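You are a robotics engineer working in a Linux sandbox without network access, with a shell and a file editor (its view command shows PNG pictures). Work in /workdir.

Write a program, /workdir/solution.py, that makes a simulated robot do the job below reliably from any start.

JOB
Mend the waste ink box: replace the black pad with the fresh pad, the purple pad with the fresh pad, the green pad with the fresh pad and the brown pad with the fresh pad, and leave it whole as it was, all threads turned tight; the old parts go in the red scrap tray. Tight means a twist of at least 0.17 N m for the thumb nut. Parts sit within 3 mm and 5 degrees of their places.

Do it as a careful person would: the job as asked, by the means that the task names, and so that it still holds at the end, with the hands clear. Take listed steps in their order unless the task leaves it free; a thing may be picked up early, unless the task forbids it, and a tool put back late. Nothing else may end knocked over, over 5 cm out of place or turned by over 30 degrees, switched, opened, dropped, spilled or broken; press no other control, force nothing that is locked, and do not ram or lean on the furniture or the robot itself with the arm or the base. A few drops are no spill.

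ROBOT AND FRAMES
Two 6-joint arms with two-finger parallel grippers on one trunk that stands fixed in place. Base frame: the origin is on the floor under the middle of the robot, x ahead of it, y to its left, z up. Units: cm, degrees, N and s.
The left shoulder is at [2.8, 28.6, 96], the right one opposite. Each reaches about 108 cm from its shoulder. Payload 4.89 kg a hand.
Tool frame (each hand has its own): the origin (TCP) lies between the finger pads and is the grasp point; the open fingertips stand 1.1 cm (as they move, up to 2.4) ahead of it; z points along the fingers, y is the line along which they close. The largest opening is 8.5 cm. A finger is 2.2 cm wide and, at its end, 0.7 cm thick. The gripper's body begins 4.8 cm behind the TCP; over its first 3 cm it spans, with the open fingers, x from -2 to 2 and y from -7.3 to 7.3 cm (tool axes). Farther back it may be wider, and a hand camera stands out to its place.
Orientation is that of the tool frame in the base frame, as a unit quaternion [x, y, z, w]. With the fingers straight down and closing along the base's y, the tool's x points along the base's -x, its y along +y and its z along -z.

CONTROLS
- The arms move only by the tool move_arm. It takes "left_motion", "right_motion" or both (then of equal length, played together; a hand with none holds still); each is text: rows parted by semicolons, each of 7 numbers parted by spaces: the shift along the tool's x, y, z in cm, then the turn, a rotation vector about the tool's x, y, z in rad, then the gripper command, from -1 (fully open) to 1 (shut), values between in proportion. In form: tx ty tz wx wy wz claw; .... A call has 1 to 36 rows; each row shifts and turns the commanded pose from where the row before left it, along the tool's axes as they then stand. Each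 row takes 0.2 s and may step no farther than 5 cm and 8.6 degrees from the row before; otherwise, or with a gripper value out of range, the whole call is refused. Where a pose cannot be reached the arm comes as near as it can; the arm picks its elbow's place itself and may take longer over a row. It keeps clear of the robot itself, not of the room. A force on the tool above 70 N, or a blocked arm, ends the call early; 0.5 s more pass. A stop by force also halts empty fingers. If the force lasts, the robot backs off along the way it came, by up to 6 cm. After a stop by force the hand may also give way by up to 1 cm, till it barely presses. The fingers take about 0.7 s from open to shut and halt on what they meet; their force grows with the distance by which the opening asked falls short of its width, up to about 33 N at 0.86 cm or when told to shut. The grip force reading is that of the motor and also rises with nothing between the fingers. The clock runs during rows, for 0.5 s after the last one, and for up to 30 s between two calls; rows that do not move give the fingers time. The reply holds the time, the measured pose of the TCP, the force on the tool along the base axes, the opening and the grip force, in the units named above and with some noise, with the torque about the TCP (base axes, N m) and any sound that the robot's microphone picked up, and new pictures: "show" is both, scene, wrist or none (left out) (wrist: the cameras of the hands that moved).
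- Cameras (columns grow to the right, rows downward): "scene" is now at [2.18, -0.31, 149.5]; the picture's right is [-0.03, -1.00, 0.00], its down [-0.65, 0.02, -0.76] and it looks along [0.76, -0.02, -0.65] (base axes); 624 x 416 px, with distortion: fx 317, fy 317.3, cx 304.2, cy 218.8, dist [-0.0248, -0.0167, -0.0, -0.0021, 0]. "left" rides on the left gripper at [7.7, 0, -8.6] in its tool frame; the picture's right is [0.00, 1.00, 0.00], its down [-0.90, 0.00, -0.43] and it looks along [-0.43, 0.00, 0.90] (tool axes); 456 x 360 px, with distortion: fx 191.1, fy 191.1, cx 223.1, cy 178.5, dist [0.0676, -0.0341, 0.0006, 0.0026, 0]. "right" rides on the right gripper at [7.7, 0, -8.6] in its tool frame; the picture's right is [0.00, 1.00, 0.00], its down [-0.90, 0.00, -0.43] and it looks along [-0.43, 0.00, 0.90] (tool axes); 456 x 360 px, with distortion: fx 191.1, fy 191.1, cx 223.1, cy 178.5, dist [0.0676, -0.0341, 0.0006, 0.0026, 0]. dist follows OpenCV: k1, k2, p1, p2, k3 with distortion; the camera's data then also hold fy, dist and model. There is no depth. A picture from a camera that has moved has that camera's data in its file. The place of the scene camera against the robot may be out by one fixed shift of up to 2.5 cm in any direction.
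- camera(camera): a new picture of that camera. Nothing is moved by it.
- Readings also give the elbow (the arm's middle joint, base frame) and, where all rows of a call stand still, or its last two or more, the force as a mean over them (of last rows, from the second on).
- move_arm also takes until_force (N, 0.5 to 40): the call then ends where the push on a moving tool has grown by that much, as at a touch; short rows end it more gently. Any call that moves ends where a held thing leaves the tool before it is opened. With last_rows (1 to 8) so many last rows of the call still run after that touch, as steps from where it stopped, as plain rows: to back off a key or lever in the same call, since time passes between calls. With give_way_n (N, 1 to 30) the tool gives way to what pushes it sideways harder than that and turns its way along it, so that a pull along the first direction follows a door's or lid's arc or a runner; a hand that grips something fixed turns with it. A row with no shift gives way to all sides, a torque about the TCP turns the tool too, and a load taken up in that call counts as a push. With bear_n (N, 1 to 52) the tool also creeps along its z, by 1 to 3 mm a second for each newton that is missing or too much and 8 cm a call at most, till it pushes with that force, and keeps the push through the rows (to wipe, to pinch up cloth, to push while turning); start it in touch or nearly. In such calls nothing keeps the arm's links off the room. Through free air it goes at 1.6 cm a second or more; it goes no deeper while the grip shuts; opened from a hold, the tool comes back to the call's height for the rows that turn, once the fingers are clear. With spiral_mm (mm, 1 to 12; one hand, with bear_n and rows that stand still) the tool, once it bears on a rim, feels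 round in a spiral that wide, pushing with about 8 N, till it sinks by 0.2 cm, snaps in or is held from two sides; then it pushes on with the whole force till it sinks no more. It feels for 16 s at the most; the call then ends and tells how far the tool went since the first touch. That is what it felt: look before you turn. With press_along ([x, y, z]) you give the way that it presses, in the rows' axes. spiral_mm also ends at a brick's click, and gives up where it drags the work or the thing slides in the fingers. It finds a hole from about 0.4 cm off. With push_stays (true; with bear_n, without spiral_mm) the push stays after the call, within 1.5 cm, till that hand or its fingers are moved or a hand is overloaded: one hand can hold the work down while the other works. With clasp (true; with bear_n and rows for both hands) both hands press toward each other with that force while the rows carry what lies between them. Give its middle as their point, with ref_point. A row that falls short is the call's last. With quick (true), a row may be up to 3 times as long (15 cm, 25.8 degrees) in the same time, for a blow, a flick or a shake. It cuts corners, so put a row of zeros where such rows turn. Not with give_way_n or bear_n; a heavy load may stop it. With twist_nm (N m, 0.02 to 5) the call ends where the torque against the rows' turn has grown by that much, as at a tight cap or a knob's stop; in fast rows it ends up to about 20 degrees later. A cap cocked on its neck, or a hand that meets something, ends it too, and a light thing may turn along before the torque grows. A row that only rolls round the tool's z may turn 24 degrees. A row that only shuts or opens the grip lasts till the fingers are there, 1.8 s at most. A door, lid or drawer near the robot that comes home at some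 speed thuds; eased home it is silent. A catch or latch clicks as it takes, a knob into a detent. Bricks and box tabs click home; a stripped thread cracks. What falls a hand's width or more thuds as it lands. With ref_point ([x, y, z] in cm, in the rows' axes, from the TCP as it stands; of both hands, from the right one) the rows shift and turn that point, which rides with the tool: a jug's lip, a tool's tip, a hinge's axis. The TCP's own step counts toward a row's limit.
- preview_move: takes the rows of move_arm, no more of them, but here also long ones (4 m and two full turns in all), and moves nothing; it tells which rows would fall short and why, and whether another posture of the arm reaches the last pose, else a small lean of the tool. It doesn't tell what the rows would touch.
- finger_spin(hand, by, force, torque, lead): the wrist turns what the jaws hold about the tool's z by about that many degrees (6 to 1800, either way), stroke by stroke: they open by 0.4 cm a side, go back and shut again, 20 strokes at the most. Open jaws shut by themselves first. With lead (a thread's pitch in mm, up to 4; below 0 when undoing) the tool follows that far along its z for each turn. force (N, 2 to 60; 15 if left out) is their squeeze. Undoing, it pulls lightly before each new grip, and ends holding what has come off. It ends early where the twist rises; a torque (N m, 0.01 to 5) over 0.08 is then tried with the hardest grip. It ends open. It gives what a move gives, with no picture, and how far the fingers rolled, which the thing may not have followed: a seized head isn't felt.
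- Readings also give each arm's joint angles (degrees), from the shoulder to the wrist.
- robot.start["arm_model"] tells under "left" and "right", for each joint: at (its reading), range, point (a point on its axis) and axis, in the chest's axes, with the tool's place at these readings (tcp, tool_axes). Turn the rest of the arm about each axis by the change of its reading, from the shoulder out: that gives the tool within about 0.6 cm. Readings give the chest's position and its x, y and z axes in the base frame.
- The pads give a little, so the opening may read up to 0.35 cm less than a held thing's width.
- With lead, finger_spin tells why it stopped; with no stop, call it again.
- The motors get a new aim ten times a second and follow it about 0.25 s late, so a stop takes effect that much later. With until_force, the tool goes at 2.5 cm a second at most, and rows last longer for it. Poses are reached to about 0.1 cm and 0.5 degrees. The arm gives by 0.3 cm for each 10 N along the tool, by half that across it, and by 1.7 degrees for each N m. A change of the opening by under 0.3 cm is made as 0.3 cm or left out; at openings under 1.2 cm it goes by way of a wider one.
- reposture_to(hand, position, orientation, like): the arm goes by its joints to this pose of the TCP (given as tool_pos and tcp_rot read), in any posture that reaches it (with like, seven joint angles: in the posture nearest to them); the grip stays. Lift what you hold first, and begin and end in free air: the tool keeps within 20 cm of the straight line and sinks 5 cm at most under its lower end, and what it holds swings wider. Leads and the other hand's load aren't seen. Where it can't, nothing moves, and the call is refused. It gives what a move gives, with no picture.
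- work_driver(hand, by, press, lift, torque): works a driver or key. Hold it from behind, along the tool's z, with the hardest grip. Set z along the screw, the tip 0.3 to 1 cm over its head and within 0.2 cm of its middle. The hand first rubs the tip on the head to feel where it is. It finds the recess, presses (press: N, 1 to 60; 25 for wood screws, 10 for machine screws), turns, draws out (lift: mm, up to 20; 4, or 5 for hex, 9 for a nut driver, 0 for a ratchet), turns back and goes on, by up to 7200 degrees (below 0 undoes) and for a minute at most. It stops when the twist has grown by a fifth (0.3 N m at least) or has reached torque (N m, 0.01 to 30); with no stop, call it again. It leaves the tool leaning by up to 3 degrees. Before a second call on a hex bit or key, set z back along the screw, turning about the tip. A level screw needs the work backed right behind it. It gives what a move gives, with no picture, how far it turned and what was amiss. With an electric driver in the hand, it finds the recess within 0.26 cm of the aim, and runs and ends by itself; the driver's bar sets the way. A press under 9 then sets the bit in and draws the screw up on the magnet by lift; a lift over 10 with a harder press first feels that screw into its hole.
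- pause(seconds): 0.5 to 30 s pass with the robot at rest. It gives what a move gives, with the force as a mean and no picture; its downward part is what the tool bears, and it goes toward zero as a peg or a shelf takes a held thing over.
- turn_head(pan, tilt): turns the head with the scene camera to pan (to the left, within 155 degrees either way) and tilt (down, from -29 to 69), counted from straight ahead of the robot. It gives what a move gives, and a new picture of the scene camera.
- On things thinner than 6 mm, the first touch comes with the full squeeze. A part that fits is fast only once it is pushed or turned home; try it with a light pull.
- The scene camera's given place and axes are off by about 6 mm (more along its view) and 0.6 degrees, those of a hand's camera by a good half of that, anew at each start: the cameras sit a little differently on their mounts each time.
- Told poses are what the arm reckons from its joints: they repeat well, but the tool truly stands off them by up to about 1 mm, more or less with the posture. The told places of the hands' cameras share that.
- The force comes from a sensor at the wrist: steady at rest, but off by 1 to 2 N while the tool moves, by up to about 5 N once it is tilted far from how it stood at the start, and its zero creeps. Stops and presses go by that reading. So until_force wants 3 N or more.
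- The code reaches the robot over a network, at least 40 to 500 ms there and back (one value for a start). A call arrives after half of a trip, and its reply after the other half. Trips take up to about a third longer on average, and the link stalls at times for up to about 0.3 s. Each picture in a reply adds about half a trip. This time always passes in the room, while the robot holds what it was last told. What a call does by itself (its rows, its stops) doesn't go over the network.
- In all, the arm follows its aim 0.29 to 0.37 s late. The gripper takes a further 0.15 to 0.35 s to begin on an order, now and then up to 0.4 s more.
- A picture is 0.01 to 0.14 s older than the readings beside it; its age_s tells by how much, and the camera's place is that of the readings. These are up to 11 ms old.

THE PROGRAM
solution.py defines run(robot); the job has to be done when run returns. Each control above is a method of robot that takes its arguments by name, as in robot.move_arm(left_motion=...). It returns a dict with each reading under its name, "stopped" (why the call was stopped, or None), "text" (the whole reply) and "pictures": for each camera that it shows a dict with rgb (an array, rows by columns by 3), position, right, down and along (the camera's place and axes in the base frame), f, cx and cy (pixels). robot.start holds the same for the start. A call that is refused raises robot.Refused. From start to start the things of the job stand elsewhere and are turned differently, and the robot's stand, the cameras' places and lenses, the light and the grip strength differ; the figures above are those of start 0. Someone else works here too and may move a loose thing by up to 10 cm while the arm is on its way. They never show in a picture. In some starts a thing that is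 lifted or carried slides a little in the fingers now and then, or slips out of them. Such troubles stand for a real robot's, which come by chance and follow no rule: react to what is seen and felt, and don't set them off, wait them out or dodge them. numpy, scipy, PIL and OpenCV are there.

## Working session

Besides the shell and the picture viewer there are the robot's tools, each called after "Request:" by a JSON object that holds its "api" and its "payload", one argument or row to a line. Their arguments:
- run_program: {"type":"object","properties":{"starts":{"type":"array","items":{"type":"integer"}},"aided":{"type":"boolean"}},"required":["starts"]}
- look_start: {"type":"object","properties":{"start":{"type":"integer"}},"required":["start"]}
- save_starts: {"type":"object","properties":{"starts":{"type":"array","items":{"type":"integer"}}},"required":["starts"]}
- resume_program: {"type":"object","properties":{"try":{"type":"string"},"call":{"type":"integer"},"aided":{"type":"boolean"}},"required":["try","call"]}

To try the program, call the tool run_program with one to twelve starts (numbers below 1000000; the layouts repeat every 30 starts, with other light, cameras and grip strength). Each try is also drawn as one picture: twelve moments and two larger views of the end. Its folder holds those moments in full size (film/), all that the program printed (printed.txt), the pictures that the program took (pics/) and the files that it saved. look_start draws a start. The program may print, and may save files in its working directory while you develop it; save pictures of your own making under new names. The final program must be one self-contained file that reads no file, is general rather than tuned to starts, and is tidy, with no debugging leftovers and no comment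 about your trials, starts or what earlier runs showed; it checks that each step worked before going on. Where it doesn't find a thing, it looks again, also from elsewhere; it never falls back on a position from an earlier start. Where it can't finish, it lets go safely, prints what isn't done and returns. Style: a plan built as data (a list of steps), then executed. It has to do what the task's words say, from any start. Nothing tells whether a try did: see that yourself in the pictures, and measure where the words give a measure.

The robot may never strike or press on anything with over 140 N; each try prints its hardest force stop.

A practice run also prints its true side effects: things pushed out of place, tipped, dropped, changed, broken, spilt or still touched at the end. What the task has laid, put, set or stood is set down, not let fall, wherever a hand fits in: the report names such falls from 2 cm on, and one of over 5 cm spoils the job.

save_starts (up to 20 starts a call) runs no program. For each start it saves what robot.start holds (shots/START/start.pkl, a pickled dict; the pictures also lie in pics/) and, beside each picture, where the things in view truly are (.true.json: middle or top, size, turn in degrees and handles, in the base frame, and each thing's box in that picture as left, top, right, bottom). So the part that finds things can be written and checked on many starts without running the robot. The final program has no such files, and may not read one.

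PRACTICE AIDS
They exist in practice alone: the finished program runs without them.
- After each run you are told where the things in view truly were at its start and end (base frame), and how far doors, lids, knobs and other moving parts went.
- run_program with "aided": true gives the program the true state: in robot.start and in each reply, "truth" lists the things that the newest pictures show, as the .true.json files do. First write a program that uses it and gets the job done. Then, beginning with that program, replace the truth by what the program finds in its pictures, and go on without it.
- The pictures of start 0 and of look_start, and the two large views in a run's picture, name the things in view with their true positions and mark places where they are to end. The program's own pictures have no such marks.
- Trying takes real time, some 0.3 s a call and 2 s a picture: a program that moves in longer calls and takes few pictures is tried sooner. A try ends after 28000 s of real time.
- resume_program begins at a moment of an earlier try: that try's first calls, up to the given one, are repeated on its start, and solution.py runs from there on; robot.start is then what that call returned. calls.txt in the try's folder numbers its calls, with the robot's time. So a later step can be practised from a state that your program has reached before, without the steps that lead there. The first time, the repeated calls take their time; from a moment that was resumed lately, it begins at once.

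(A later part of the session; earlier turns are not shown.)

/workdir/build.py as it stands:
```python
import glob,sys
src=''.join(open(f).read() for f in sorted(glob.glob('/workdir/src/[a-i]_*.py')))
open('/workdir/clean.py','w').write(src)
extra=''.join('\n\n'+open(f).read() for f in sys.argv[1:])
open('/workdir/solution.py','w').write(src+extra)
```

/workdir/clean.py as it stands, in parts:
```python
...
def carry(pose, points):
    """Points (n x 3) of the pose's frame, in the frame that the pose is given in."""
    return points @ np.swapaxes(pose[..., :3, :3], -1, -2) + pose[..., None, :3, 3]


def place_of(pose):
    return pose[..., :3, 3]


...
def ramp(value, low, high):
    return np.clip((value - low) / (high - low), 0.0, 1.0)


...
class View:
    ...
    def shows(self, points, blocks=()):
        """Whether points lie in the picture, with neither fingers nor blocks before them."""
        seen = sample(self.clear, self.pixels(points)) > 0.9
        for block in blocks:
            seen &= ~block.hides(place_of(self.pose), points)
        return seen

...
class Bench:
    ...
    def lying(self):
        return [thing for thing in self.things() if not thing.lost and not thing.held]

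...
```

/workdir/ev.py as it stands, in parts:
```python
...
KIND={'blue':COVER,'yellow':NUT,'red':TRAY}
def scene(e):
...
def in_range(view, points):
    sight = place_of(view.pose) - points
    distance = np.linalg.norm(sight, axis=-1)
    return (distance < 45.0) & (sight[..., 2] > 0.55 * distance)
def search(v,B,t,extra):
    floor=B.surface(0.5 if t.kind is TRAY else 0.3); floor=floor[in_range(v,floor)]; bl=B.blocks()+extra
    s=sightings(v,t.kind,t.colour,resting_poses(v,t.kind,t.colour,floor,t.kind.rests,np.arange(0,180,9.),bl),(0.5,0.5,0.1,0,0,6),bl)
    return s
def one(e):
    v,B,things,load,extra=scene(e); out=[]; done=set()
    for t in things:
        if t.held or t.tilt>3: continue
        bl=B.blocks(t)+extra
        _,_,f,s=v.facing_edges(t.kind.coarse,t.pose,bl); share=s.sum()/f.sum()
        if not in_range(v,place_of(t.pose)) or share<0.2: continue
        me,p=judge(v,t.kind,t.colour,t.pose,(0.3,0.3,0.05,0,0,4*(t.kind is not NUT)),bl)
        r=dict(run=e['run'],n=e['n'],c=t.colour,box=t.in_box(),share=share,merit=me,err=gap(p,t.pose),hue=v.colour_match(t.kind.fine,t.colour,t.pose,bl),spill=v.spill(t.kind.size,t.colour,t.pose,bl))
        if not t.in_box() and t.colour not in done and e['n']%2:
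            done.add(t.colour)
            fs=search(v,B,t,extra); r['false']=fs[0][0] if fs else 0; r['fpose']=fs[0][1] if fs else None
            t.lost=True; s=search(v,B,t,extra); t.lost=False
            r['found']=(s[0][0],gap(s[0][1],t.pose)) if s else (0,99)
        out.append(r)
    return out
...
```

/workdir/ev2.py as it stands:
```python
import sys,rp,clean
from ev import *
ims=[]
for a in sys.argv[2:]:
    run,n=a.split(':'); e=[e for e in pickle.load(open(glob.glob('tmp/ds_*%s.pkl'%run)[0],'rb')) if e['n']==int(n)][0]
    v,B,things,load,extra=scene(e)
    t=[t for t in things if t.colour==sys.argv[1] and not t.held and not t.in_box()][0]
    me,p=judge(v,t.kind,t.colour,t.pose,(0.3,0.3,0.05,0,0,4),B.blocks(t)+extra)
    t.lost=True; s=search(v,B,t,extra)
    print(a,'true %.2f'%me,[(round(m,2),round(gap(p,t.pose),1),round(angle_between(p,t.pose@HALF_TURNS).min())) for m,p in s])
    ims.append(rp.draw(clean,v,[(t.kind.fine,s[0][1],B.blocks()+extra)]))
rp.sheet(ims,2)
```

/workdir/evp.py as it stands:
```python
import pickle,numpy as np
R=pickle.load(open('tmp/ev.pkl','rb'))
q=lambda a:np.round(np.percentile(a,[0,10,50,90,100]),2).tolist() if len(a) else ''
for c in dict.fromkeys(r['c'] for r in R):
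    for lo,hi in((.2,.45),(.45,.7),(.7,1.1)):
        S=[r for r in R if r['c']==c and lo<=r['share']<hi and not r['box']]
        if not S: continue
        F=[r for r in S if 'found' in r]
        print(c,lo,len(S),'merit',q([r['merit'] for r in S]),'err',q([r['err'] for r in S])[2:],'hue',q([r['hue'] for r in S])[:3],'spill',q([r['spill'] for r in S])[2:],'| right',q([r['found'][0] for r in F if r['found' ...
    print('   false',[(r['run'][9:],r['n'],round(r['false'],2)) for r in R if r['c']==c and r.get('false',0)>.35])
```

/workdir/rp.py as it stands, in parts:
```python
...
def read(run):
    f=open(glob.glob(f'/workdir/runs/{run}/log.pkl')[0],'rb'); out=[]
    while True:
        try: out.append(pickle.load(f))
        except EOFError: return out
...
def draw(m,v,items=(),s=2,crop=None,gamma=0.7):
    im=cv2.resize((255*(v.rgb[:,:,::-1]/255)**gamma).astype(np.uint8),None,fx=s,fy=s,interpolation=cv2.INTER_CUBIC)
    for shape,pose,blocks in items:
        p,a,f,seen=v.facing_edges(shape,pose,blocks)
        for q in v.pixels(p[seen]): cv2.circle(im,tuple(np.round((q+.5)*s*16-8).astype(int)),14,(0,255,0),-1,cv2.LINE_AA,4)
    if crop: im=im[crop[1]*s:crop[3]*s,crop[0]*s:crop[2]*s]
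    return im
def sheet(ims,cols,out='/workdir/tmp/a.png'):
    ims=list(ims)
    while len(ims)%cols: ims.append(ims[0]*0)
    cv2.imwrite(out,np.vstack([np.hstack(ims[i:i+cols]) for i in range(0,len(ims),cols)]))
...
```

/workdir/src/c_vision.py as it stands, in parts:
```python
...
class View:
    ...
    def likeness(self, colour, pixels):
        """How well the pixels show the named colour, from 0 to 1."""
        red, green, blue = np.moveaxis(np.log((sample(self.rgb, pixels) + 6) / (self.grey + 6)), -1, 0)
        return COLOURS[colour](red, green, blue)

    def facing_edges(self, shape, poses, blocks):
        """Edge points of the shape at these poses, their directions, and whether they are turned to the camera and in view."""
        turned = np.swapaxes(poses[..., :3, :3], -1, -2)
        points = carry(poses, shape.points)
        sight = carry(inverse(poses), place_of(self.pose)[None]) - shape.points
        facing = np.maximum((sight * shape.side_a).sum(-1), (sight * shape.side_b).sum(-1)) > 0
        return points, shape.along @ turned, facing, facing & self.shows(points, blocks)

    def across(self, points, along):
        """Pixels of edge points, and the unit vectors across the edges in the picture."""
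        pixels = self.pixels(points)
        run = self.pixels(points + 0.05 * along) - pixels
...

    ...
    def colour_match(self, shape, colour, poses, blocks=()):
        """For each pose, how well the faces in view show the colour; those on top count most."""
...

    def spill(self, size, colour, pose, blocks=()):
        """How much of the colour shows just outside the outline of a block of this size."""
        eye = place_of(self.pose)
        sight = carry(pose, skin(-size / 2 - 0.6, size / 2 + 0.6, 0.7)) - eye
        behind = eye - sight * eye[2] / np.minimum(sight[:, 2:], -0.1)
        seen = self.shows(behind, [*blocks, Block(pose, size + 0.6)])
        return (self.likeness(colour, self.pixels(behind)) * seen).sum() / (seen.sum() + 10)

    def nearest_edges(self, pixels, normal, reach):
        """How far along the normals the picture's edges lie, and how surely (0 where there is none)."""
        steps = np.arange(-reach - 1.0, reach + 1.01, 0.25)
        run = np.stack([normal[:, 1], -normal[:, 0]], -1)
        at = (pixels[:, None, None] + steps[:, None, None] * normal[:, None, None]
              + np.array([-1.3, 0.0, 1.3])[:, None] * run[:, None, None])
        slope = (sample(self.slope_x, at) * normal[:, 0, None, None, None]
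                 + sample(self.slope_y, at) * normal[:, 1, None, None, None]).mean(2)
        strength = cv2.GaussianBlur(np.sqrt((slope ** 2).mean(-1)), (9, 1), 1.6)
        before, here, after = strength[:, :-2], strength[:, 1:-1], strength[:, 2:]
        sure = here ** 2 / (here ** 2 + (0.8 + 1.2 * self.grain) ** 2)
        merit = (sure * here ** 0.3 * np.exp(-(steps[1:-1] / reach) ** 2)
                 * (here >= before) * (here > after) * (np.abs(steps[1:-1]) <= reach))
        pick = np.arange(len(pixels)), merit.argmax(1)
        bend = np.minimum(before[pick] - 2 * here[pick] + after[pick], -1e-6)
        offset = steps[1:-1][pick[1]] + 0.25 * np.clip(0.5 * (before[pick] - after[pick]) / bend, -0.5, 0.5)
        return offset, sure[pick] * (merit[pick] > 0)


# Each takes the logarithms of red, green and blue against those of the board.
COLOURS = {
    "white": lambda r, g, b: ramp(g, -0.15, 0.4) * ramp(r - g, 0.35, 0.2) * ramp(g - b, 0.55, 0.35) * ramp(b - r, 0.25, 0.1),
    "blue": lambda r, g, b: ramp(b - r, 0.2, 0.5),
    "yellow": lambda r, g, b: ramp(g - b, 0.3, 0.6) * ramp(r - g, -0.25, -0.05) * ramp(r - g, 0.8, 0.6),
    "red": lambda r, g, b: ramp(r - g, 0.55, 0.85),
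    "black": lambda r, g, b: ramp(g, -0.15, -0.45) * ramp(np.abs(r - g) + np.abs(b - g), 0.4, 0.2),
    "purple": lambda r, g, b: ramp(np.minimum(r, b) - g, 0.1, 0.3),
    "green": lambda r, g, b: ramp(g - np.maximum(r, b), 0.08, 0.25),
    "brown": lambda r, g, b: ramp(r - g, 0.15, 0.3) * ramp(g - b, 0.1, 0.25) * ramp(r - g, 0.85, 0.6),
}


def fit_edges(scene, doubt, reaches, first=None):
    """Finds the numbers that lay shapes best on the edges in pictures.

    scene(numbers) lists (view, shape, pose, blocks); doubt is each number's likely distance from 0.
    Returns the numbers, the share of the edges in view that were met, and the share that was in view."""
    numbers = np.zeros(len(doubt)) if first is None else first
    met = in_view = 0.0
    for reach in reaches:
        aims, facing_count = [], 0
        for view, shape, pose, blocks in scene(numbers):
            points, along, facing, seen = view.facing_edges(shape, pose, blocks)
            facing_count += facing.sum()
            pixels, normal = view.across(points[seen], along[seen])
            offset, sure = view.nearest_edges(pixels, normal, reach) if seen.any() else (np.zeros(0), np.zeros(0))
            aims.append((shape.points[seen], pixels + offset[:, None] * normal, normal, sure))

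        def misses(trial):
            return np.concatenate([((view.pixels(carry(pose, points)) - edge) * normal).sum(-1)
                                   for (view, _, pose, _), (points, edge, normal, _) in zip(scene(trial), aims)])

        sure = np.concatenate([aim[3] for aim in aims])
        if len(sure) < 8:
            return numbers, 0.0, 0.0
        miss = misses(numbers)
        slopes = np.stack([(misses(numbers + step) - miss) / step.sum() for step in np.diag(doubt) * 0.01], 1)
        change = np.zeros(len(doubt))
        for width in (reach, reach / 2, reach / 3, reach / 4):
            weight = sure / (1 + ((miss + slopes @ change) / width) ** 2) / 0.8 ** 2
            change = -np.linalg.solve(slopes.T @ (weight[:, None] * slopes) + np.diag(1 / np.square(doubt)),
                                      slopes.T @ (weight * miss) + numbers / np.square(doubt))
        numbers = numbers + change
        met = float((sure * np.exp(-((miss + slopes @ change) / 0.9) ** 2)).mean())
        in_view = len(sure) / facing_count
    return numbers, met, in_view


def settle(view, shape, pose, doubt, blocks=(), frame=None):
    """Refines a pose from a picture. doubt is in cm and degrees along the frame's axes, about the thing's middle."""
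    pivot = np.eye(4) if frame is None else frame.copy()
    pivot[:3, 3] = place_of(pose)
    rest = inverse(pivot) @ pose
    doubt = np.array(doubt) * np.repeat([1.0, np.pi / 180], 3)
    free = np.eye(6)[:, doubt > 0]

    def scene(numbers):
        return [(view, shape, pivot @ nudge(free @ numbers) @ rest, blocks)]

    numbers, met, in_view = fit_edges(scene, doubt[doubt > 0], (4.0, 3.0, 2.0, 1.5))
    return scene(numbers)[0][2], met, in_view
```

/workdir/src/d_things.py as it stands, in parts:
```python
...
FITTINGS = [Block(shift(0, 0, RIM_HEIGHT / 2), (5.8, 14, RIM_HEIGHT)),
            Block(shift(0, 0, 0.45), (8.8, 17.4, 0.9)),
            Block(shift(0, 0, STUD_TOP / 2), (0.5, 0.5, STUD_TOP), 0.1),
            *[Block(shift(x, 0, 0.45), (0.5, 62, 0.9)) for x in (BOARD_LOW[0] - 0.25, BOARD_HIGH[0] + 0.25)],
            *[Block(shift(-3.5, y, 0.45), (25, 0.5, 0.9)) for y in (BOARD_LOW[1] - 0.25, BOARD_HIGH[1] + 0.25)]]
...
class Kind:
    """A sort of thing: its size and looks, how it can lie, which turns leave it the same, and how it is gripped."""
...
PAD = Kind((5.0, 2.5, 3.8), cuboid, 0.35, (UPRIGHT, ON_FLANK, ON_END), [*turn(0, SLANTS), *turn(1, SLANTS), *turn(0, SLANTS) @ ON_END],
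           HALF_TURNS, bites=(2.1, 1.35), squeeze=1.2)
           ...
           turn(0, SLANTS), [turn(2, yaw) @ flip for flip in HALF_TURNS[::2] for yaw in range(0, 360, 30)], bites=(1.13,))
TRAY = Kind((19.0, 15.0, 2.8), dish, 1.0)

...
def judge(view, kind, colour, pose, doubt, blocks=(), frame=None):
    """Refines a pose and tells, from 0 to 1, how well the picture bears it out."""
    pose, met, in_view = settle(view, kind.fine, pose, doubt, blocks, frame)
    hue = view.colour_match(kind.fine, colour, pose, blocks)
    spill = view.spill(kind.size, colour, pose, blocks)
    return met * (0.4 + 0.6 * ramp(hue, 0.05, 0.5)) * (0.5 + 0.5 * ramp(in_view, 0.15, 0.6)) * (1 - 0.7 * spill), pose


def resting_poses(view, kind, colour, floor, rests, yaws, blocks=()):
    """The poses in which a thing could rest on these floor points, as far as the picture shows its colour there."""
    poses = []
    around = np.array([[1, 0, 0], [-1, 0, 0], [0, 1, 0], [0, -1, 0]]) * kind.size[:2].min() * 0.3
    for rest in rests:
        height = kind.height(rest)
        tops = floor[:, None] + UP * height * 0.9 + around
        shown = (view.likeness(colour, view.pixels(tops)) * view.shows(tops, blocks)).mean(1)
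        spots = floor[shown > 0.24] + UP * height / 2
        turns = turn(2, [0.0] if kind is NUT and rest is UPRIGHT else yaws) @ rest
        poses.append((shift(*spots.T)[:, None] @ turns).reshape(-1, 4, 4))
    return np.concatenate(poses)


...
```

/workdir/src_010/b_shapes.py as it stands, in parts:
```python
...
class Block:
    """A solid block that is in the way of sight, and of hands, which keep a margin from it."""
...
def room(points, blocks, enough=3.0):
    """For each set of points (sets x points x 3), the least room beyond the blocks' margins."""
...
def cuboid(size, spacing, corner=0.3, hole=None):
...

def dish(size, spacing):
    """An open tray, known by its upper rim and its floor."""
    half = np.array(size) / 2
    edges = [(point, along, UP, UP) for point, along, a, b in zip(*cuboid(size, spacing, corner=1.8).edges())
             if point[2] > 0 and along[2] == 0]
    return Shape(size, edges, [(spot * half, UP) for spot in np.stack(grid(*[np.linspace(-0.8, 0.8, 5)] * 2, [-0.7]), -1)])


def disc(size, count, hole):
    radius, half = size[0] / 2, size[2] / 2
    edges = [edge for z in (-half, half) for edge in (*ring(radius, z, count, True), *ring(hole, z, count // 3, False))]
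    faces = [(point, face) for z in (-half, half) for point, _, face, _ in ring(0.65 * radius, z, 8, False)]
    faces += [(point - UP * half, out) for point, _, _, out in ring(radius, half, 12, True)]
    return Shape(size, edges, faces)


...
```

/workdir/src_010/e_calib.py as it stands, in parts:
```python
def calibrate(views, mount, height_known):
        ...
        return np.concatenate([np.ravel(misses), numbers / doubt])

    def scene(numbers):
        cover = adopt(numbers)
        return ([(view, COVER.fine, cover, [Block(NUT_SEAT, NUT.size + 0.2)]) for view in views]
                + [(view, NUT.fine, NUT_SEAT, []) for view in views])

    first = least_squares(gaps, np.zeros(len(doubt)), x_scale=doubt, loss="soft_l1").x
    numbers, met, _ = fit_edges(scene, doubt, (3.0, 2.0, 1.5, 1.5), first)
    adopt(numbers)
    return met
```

View /workdir/tmp/a.png

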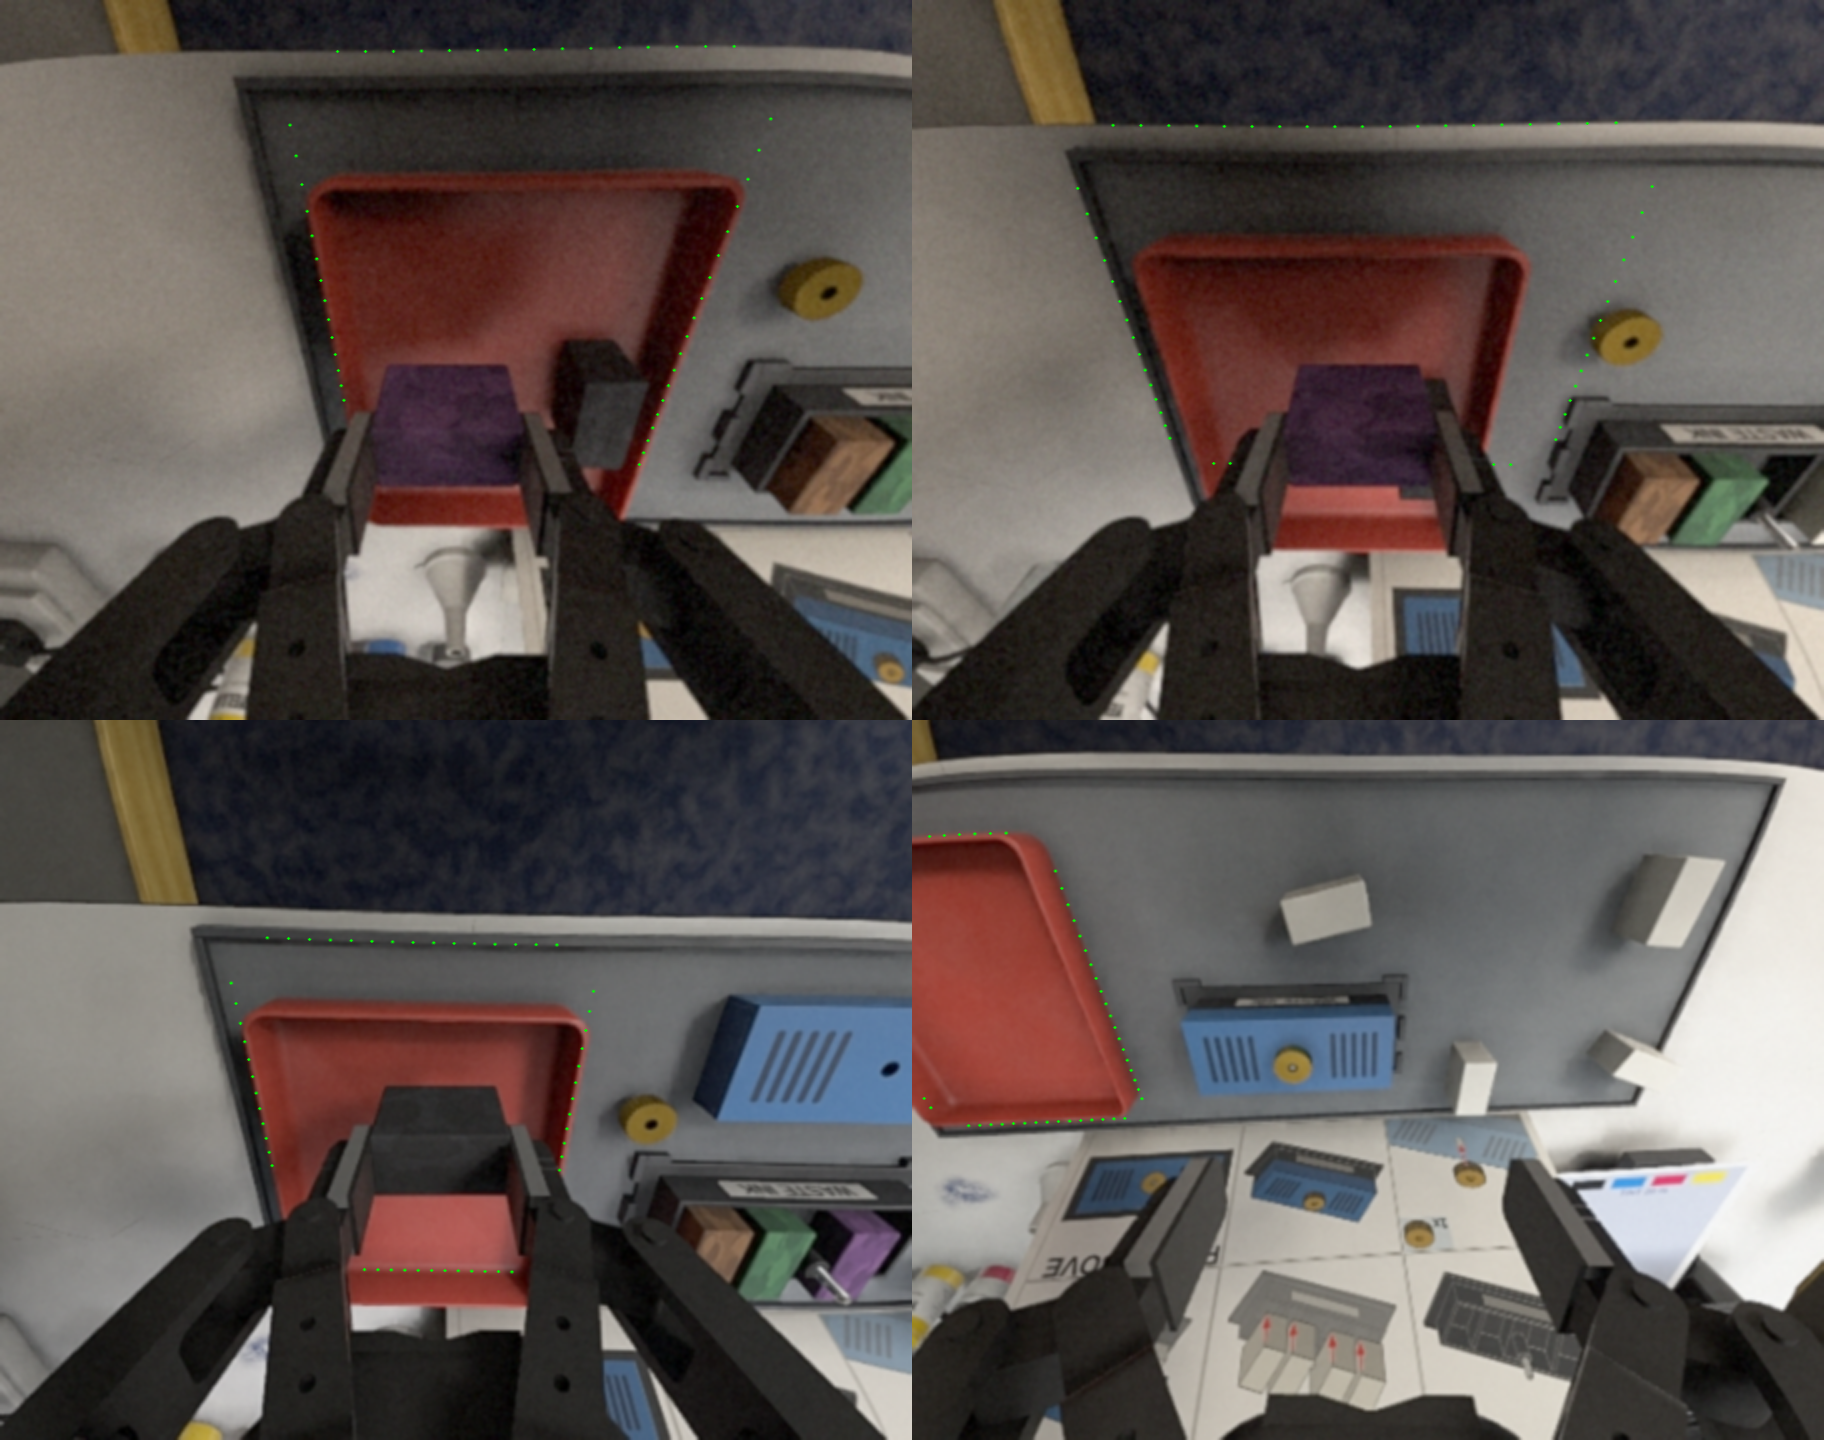

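```bash
cd /workdir && python3 - <<'E'
def sub(f,a,b):
    s=open(f).read(); assert s.count(a)==1,(f,a,s.count(a)); open(f,'w').write(s.replace(a,b))
s=open('src/c_vision.py').read()
a=s.index('    def spill('); b=s.index('    def nearest_edges(')
s=s[:a]+s[b:]
s=s.replace('''        return offset, sure[pick] * (merit[pick] > 0)
''','''        return offset, sure[pick] * (merit[pick] > 0)

    def merit(self, shape, colour, pose, blocks=()):
        """How well the picture bears a pose out, from 0 to 1: edges in all directions, with the colour beside and between them."""
        points, along, facing, seen = self.facing_edges(shape, pose, blocks)
        if seen.sum() < 8:
            return 0.0
        pixels, normal = self.across(points[seen], along[seen])
        offset, sure = self.nearest_edges(pixels, normal, 1.5)
        beside = self.likeness(colour, np.stack([pixels - 2 * normal, pixels + 2 * normal])).max(0)
        met = sure * np.exp(-(offset / 1.1) ** 2) * (0.3 + 0.7 * ramp(beside, 0.05, 0.35))
        worst = np.linalg.eigvals(np.linalg.solve(normal.T @ normal + np.eye(2), normal.T @ (met[:, None] * normal))).real.min()
        hue = self.colour_match(shape, colour, pose, blocks)
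        return (met.mean() + worst) / 2 * (0.4 + 0.6 * ramp(hue, 0.05, 0.5)) * (0.5 + 0.5 * ramp(seen.sum() / facing.sum(), 0.15, 0.6))
''')
s=s.replace('''    Returns the numbers, the share of the edges in view that were met, and the share that was in view."""''','''    Returns the numbers and the share of the edges in view that were met."""''')
s=s.replace('''    met = in_view = 0.0
    for reach in reaches:
        aims, facing_count = [], 0
        for view, shape, pose, blocks in scene(numbers):
            points, along, facing, seen = view.facing_edges(shape, pose, blocks)
            facing_count += facing.sum()
''','''    met = 0.0
    for reach in reaches:
        aims = []
        for view, shape, pose, blocks in scene(numbers):
            points, along, _, seen = view.facing_edges(shape, pose, blocks)
''')
s=s.replace("            return numbers, 0.0, 0.0\n","            return numbers, 0.0\n")
s=s.replace('''        in_view = len(sure) / facing_count
    return numbers, met, in_view''','''    return numbers, met''')
s=s.replace('''    numbers, met, in_view = fit_edges(scene, doubt[doubt > 0], (4.0, 3.0, 2.0, 1.5))
    return scene(numbers)[0][2], met, in_view''','''    return scene(fit_edges(scene, doubt[doubt > 0], (4.0, 3.0, 2.0, 1.5))[0])[0][2]''')
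open('src/c_vision.py','w').write(s)
sub('src/e_calib.py','numbers, met, _ = fit_edges','numbers, met = fit_edges')
s=open('src/d_things.py').read()
a=s.index('    pose, met, in_view = settle('); b=s.index('def resting_poses')
s=s[:a]+'''    pose = settle(view, kind.fine, pose, doubt, blocks, frame)
    return view.merit(kind.fine, colour, pose, blocks), pose


'''+s[b:]
s=s.replace("TRAY = Kind((19.0, 15.0, 2.8), dish, 1.0)","TRAY = Kind((19.0, 15.0, 2.8), lambda size, spacing: cuboid(size, spacing, 1.8), 1.0)")
open('src/d_things.py','w').write(s)
s=open('src/b_shapes.py').read()
a=s.index('def dish('); b=s.index('def disc(')
open('src/b_shapes.py','w').write(s[:a]+s[b:])
s=open('ev.py').read()
s=s.replace("    return s\n","    return [x for x in s if room(carry(x[1],t.kind.skin*0.6)[None],[b for o in B.lying() for b in (o.blocks() if o.kind is not TRAY or t.kind is not TRAY else [Block(o.pose,TRAY.size)])]+extra)[0]>-0.3]\n")
s=s.replace(",spill=v.spill(t.kind.size,t.colour,t.pose,bl)",",spill=0").replace("and e['n']%2:","and e['n']%2 and (e['run'][-2:]!='t2' or e['n']<112):")
open('ev.py','w').write(s)
E
python3 build.py; python3 ev2.py red start7:137 start7:141 start16:111 start2:29 | sed 's/np.float64//g'
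```

```text
start7:137 true 0.39 []Traceback (most recent call last):
  File "/workdir/ev2.py", line 11, in <module>
    ims.append(rp.draw(clean,v,[(t.kind.fine,s[0][1],B.blocks()+extra)]))
                                             ~^^^
IndexError: list index out of range
```

View /workdir/tmp/a.png

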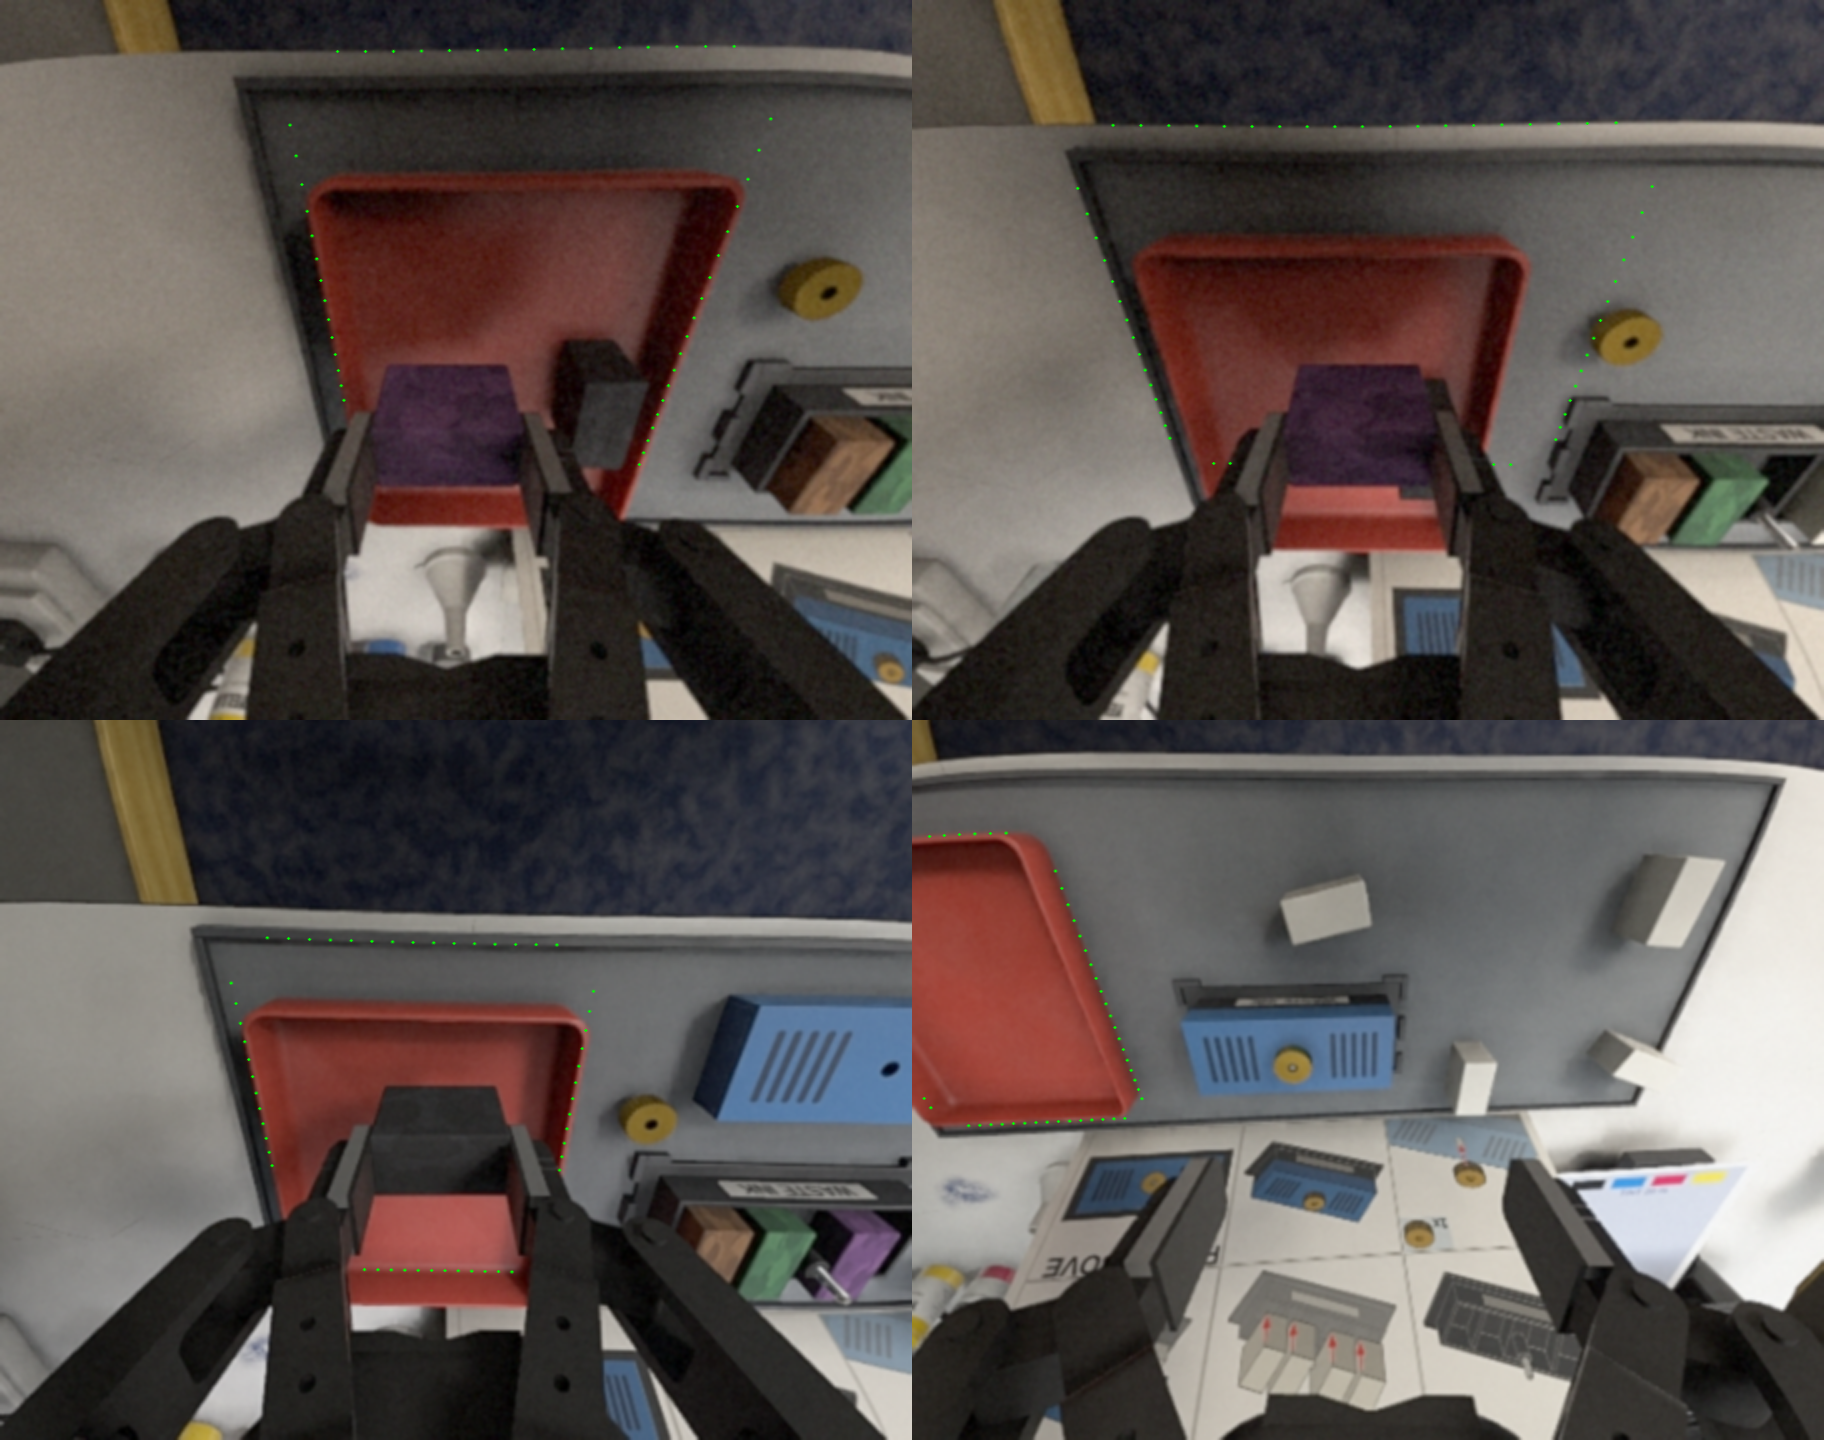

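```bash
cd /workdir && cat > ev3.py <<'E'
import sys,rp,clean
from ev import *
from scipy.optimize import minimize
D=[e for f in sorted(glob.glob('tmp/ds_010*.pkl')) for e in pickle.load(open(f,'rb')) if e['run'][-2:]!='t2' or e['n']<112]
S=[]
for e in D:
    if not any(t[0]=='red' for t in e['truth']): continue
    v,B,things,load,extra=scene(e); t=[t for t in things if t.colour=='red'][0]
    _,_,f,s=v.facing_edges(t.kind.coarse,t.pose,B.blocks(t)+extra)
    if s.sum()/f.sum()>.55 and in_range(v,place_of(t.pose)): S.append((v,t.pose,B.blocks(t)+extra,e))
print(len(S))
# edge strength of rectangles of inset d at height z
def rect(d,z):
    hx,hy=9.5-d,7.5-d; P=[];A=[];O=[]
    for s in(-1,1):
        for t in np.linspace(-7.3,7.3,15): P.append((t,s*hy,z-1.4));A.append((1,0,0));O.append((0,s,0))
        for t in np.linspace(-5.3,5.3,11): P.append((s*hx,t,z-1.4));A.append((0,1,0));O.append((s,0,0))
    return map(np.array,(P,A,O))
for name,zs in(('rim',(2.4,2.6,2.8,3.0)),('foot',(0,0.2,0.4,0.6))):
  for z in zs:
    row=[]
    for d in np.arange(-0.4,1.3,0.1):
        P,A,O=rect(d,z); acc=[]
        for v,pose,bl,e in S:
            p=carry(pose,P); o=O@pose[:3,:3].T; front=((place_of(v.pose)-p)*o).sum(1)>0
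            seen=v.shows(p,bl)&(front if name=='foot' else ~front)
            if seen.sum():
                px,n=v.across(p[seen],(A@pose[:3,:3].T)[seen]); acc+=list(np.abs(v.likeness('red',px+n)-v.likeness('red',px-n)))
        row.append(np.mean(acc))
    print(name,z,' '.join('%2.0f'%(100*x) for x in row))
print('d     ',' '.join('%2.0f'%(10*x) for x in np.arange(-0.4,1.3,0.1)))
rp.sheet([rp.draw(clean,v,[(TRAY.fine,pose,bl)]) for v,pose,bl,e in S[::len(S)//4][:4]],2)
E
python3 ev3.py
```

```text
45
rim 2.4 25 35 41 47 42 16  3  1  1  0  1  1  1  2  2  1  1
rim 2.6  9 19 30 42 55 46 21 11  5  1  0  1  1  1  2  2  1
rim 2.8  1  3 11 24 39 52 44 24 18 13  8  4  1  1  1  2  2
rim 3.0  0  0  2 10 18 35 45 39 23 17 17 16 12  7  4  2  2
foot 0  0  0  0  2 13 32 39 49 47 26 10  4  2  2  2  2  2
foot 0.2  0  0  0  4 20 49 66 51 21  5  2  3  2  2  2  2  2
foot 0.4  0  0  0 11 49 78 57 19  3  1  2  3  1  2  2  2  2
foot 0.6  0  0 10 45 71 62 24  4  1  0  2  3  2  2  2  2  2
d      -4 -3 -2 -1 -0  1  2  3  4  5  6  7  8  9 10 11 12
```

```bash
cd /workdir && python3 - <<'E'
def sub(f,a,b):
    s=open(f).read(); assert s.count(a)==1,(f,a,s.count(a)); open(f,'w').write(s.replace(a,b))
sub('src/d_things.py',"lambda size, spacing: cuboid(size, spacing, 1.8), 1.0)","lambda size, spacing: cuboid(np.subtract(size, (0.2, 0.2, 0.4)), spacing, 1.8), 1.0)")
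sub('ev.py',"    return [x for x in s if room(","    if t.kind is TRAY: return s if t.lost else []\n    return [x for x in s if room(")
sub('ev.py',"(o.blocks() if o.kind is not TRAY or t.kind is not TRAY else [Block(o.pose,TRAY.size)])]+extra)[0]>-0.3]","o.blocks()]+extra+FITTINGS[:1])[0]>-0.3]")
E
python3 build.py; python3 ev2.py red start7:137 start7:141 start16:111 start2:29 | sed 's/np.float64//g'; time python3 ev.py 010 && python3 evp.py | sed 's/np.float64//g; s/spill[^|]*|/|/'
```

```text
start7:137 true 0.58 [((0.46), (3.1), 0), ((0.35), (1.6), 0), ((0.29), (3.5), 0), ((0.23), (2.0), 90), ((0.21), (5.3), 0), ((0.11), (4.4), 90)]
start7:141 true 0.54 [((0.38), (3.3), 0), ((0.29), (4.0), 0), ((0.29), (3.2), 0), ((0.22), (4.2), 0), ((0.16), (6.3), 90), ((0.15), (6.1), 90)]
start16:111 true 0.63 [((0.63), (0.2), 0), ((0.56), (2.9), 0), ((0.46), (1.3), 0), ((0.46), (1.0), 0), ((0.23), (3.1), 0), ((0.1), (5.9), 90)]
start2:29 true 0.60 [((0.61), (0.4), 1), ((0.45), (1.8), 1), ((0.38), (0.7), 1), ((0.29), (1.2), 9), ((0.25), (1.0), 1), ((0.23), (1.8), 8)]
white 0.2 12 merit [0.05, 0.06, 0.28, 0.59, 0.61] err [0.12, 0.17, 0.29] hue [0.0, 0.0, 0.41] | right  wrong [('0', 91, (0.61), (1.7)), ('0', 135, (0.4), (1.6)), ('7', 161, (0.53), (13.9))]
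white 0.45 21 merit [0.25, 0.32, 0.52, 0.74, 0.8] err [0.08, 0.19, 0.27] hue [0.26, 0.27, 0.75] | right [0.39, 0.43, 0.61] wrong [('0', 107, (0.45), (6.7)), ('0', 133, (0.37), (6.7))]
white 0.7 205 merit [0.29, 0.54, 0.68, 0.73, 0.91] err [0.11, 0.18, 0.23] hue [0.42, 0.83, 0.9] | right [0.43, 0.54, 0.7] wrong []
   false [('0', 29, (0.4)), ('0', 83, (0.37)), ('0', 107, (0.45)), ('0', 133, (0.39)), ('16', 29, (0.43)), ('16', 101, (0.41)), ('16', 103, (0.5)), ('16', 105, (0.36)), ('16', 131, (0.37)), ('16', 157, (0.43)), ('16', 213, (0.41)), ('2', 29, (0.4)), ('2', 83, (0.5)), ('2', 103, (0.38)), ('2', 105, (0.44)), ('2', 107, (0.58)), ('2', 109, (0.57)), ('7', 29, (0.47)), ('7', 159, (0.37)), ('7', 161, (0.53)), ('7', 179, (0.39)), ('7', 181, (0.41)), ('7', 237, (0.37)), ('7', 261, (0.45)), ('7', 263, (0.41))]
blue 0.2 8 merit [0.12, 0.43, 0.61, 0.76, 0.77] err [0.09, 0.21, 0.31] hue [0.54, 0.55, 0.68] | right  wrong [('16', 165, (0.55), (5.7))]
blue 0.45 18 merit [0.52, 0.54, 0.75, 0.88, 0.93] err [0.1, 0.21, 0.28] hue [0.37, 0.46, 0.88] | right [0.54, 0.56, 0.73] wrong []
blue 0.7 64 merit [0.61, 0.73, 0.88, 0.91, 0.93] err [0.09, 0.19, 0.23] hue [0.39, 0.65, 0.97] | right [0.61, 0.71, 0.81] wrong []
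   false [('0', 107, (0.59)), ('0', 133, (0.58)), ('0', 135, (0.57)), ('0', 159, (0.58)), ('0', 215, (0.36)), ('16', 101, (0.4)), ('16', 103, (0.43)), ('16', 105, (0.49)), ('16', 111, (0.4)), ('16', 131, (0.41)), ('16', 133, (0.51)), ('16', 157, (0.52)), ('16', 159, (0.38)), ('16', 183, (0.36)), ('16', 205, (0.38)), ('16', 213, (0.43)), ('16', 219, (0.48)), ('16', 227, (0.39)), ('2', 103, (0.38)), ('2', 105, (0.41)), ('2', 107, (0.57)), ('2', 109, (0.61)), ('2', 111, (0.47)), ('7', 101, (0.36)), ('7', 105, (0.43)), ('7', 129, (0.38))]
yellow 0.2 4 merit [0.18, 0.25, 0.42, 0.43, 0.44] err [0.1, 0.13, 0.13] hue [0.63, 0.66, 0.79] | right [0.44, 0.44, 0.44] wrong [('2', 107, (0.47), (1.1))]
yellow 0.45 13 merit [0.28, 0.33, 0.54, 0.59, 0.6] err [0.13, 0.15, 0.16] hue [0.82, 0.86, 0.99] | right [0.32, 0.32, 0.33] wrong []
yellow 0.7 130 merit [0.43, 0.54, 0.65, 0.72, 0.81] err [0.09, 0.15, 0.21] hue [0.85, 0.97, 0.99] | right [0.46, 0.54, 0.63] wrong []
   false [('0', 113, (0.56)), ('0', 115, (0.52)), ('0', 135, (0.51)), ('0', 141, (0.54)), ('0', 159, (0.54)), ('0', 161, (0.6)), ('0', 167, (0.58)), ('0', 199, (0.61)), ('0', 213, (0.41)), ('0', 229, (0.46)), ('16', 101, (0.47)), ('16', 103, (0.57)), ('16', 111, (0.56)), ('16', 133, (0.45)), ('16', 139, (0.57)), ('16', 157, (0.41)), ('16', 159, (0.5)), ('16', 165, (0.54)), ('16', 183, (0.36)), ('16', 185, (0.6)), ('16', 191, (0.54)), ('16', 219, (0.63)), ('16', 225, (0.62)), ('16', 227, (0.49)), ('16', 233, (0.44)), ('16', 239, (0.46)), ('2', 105, (0.52)), ('2', 111, (0.62)), ('7', 103, (0.47)), ('7', 111, (0.41)), ('7', 139, (0.44)), ('7', 141, (0.48)), ('7', 167, (0.55)), ('7', 169, (0.5)), ('7', 179, (0.45)), ('7', 181, (0.41)), ('7', 187, (0.44)), ('7', 189, (0.39)), ('7', 209, (0.41)), ('7', 235, (0.5)), ('7', 237, (0.57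)), ('7', 243, (0.42)), ('7', 261, (0.57)), ('7', 263, (0.51)), ('7', 269, (0.42)), ('7', 287, (0.38)), ('7', 289, (0.45))]
red 0.2 8 merit [0.0, 0.24, 0.45, 0.65, 0.67] err [0.15, 0.26, 0.42] hue [0.0, 0.44, 0.91] | right [0.32, 0.33, 0.35] wrong [('16', 185, (0.43), (0.9)), ('16', 219, (0.51), (0.9))]
red 0.45 29 merit [0.31, 0.42, 0.57, 0.81, 0.89] err [0.15, 0.38, 0.44] hue [0.56, 0.7, 0.96] | right [0.48, 0.55, 0.69] wrong [('16', 83, (0.46), (1.1)), ('16', 225, (0.42), (0.9)), ('16', 271, (0.55), (0.9)), ('7', 83, (0.49), (2.5)), ('7', 215, (0.5), (2.7))]
red 0.7 84 merit [0.44, 0.5, 0.58, 0.68, 0.93] err [0.13, 0.23, 0.32] hue [0.53, 0.73, 0.98] | right [0.57, 0.61, 0.64] wrong [('7', 111, (0.44), (1.4)), ('7', 137, (0.46), (3.1)), ('7', 141, (0.38), (3.3)), ('7', 169, (0.38), (3.3)), ('7', 289, (0.38), (3.0))]
   false []
black 0.2 7 merit [0.27, 0.27, 0.41, 0.46, 0.46] err [0.13, 0.23, 0.25] hue [0.42, 0.5, 0.56] | right  wrong [('16', 219, (0.36), (16.4)), ('16', 225, (0.4), (19.6)), ('7', 169, (0.36), (15.3)), ('7', 269, (0.48), (2.2))]
black 0.45 15 merit [0.22, 0.3, 0.4, 0.57, 0.61] err [0.19, 0.23, 0.24] hue [0.59, 0.68, 0.94] | right [0.34, 0.36, 0.5] wrong []
black 0.7 25 merit [0.07, 0.18, 0.55, 0.66, 0.81] err [0.07, 0.15, 0.18] hue [0.0, 0.29, 0.9] | right [0.34, 0.44, 0.64] wrong [('0', 199, (0.43), (15.7))]
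   false [('0', 141, (0.4)), ('0', 167, (0.39)), ('0', 199, (0.43)), ('16', 165, (0.39)), ('16', 191, (0.43)), ('16', 219, (0.36)), ('16', 225, (0.4)), ('7', 167, (0.36)), ('7', 169, (0.36))]
purple 0.2 6 merit [0.41, 0.44, 0.49, 0.51, 0.51] err [0.1, 0.13, 0.14] hue [0.66, 0.67, 0.78] | right  wrong []
purple 0.45 3 merit [0.49, 0.49, 0.5, 0.7, 0.75] err [0.11, 0.13, 0.13] hue [0.86, 0.88, 1.0] | right [0.51, 0.51, 0.51] wrong []
purple 0.7 21 merit [0.41, 0.47, 0.62, 0.76, 0.89] err [0.15, 0.19, 0.23] hue [0.97, 0.99, 1.0] | right [0.42, 0.51, 0.76] wrong []
   false [('0', 199, (0.46)), ('16', 191, (0.38)), ('7', 187, (0.37))]
green 0.2 5 merit [0.24, 0.25, 0.29, 0.41, 0.45] err [0.19, 0.24, 0.25] hue [0.44, 0.45, 0.7] | right [0.46, 0.46, 0.46] wrong []
green 0.45 6 merit [0.26, 0.29, 0.37, 0.63, 0.67] err [0.18, 0.25, 0.25] hue [0.34, 0.38, 0.51] | right  wrong []
green 0.7 13 merit [0.17, 0.29, 0.52, 0.6, 0.65] err [0.11, 0.23, 0.24] hue [0.27, 0.69, 0.93] | right [0.41, 0.49, 0.63] wrong []
   false []
brown 0.2 4 merit [0.26, 0.26, 0.38, 0.52, 0.54] err [0.21, 0.24, 0.24] hue [0.93, 0.94, 0.96] | right  wrong []
brown 0.45 5 merit [0.58, 0.59, 0.64, 0.66, 0.66] err [0.04, 0.05, 0.05] hue [0.79, 0.8, 0.95] | right [0.63, 0.63, 0.63] wrong []
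brown 0.7 2 merit [0.39, 0.42, 0.51, 0.6, 0.62] err [0.14, 0.17, 0.18] hue [0.56, 0.56, 0.58] | right [0.65, 0.65, 0.65] wrong []
   false []
real	5m50.512s
user	11m21.685s
sys	0m11.885s
```

```bash
cd /workdir && cat > ev4.py <<'E'
import sys,rp,clean
from ev import *
R=pickle.load(open('tmp/ev.pkl','rb')); ims=[]
for a in sys.argv[1:]:
    c,run,n=a.split(':'); e=[e for e in pickle.load(open(glob.glob('tmp/ds_*start%s.pkl'%run)[0],'rb')) if e['n']==int(n)][0]
    r=[r for r in R if r['run']==e['run'] and r['n']==e['n'] and r['c']==c and 'fpose' in r][0]
    v,B,things,load,extra=scene(e); print(a,np.round(place_of(r['fpose']),1),np.round(r['fpose'][2,:3]))
    ims.append(rp.draw(clean,v,[(KIND.get(c,PAD).fine,r['fpose'],B.blocks()+extra)],s=1.33333334))
rp.sheet(ims,3)
E
sed -i 's/im=cv2.resize((255\*(v.rgb\[:,:,::-1\]\/255)\*\*gamma)/im=cv2.resize((255*(v.rgb[:,:,::-1]\/255)**gamma)/' rp.py; python3 ev4.py yellow:0:113 yellow:0:161 yellow:16:219 blue:0:107 blue:2:109 blue:16:133 white:2:107 white:16:103 white:7:161
```

```text
yellow:0:113 [-8.1 -9.8  2. ] [0. 0. 1.]
yellow:0:161 [-6.5 -9.1  2. ] [0. 0. 1.]
yellow:16:219 [-6.4 -9.3  2.1] [0. 0. 1.]
blue:0:107 [ 2.6 13.9  3. ] [0. 0. 1.]
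blue:2:109 [-4.7 15.8  3.1] [0. 0. 1.]
blue:16:133 [-9.8  0.7  3. ] [0. 0. 1.]
white:2:107 [ 1.9 14.3  5.9] [0. 0. 1.]
white:16:103 [-10.9  11.    5.7] [0. 0. 1.]
white:7:161 [-0.   4.6  5.9] [0. 1. 0.]
```

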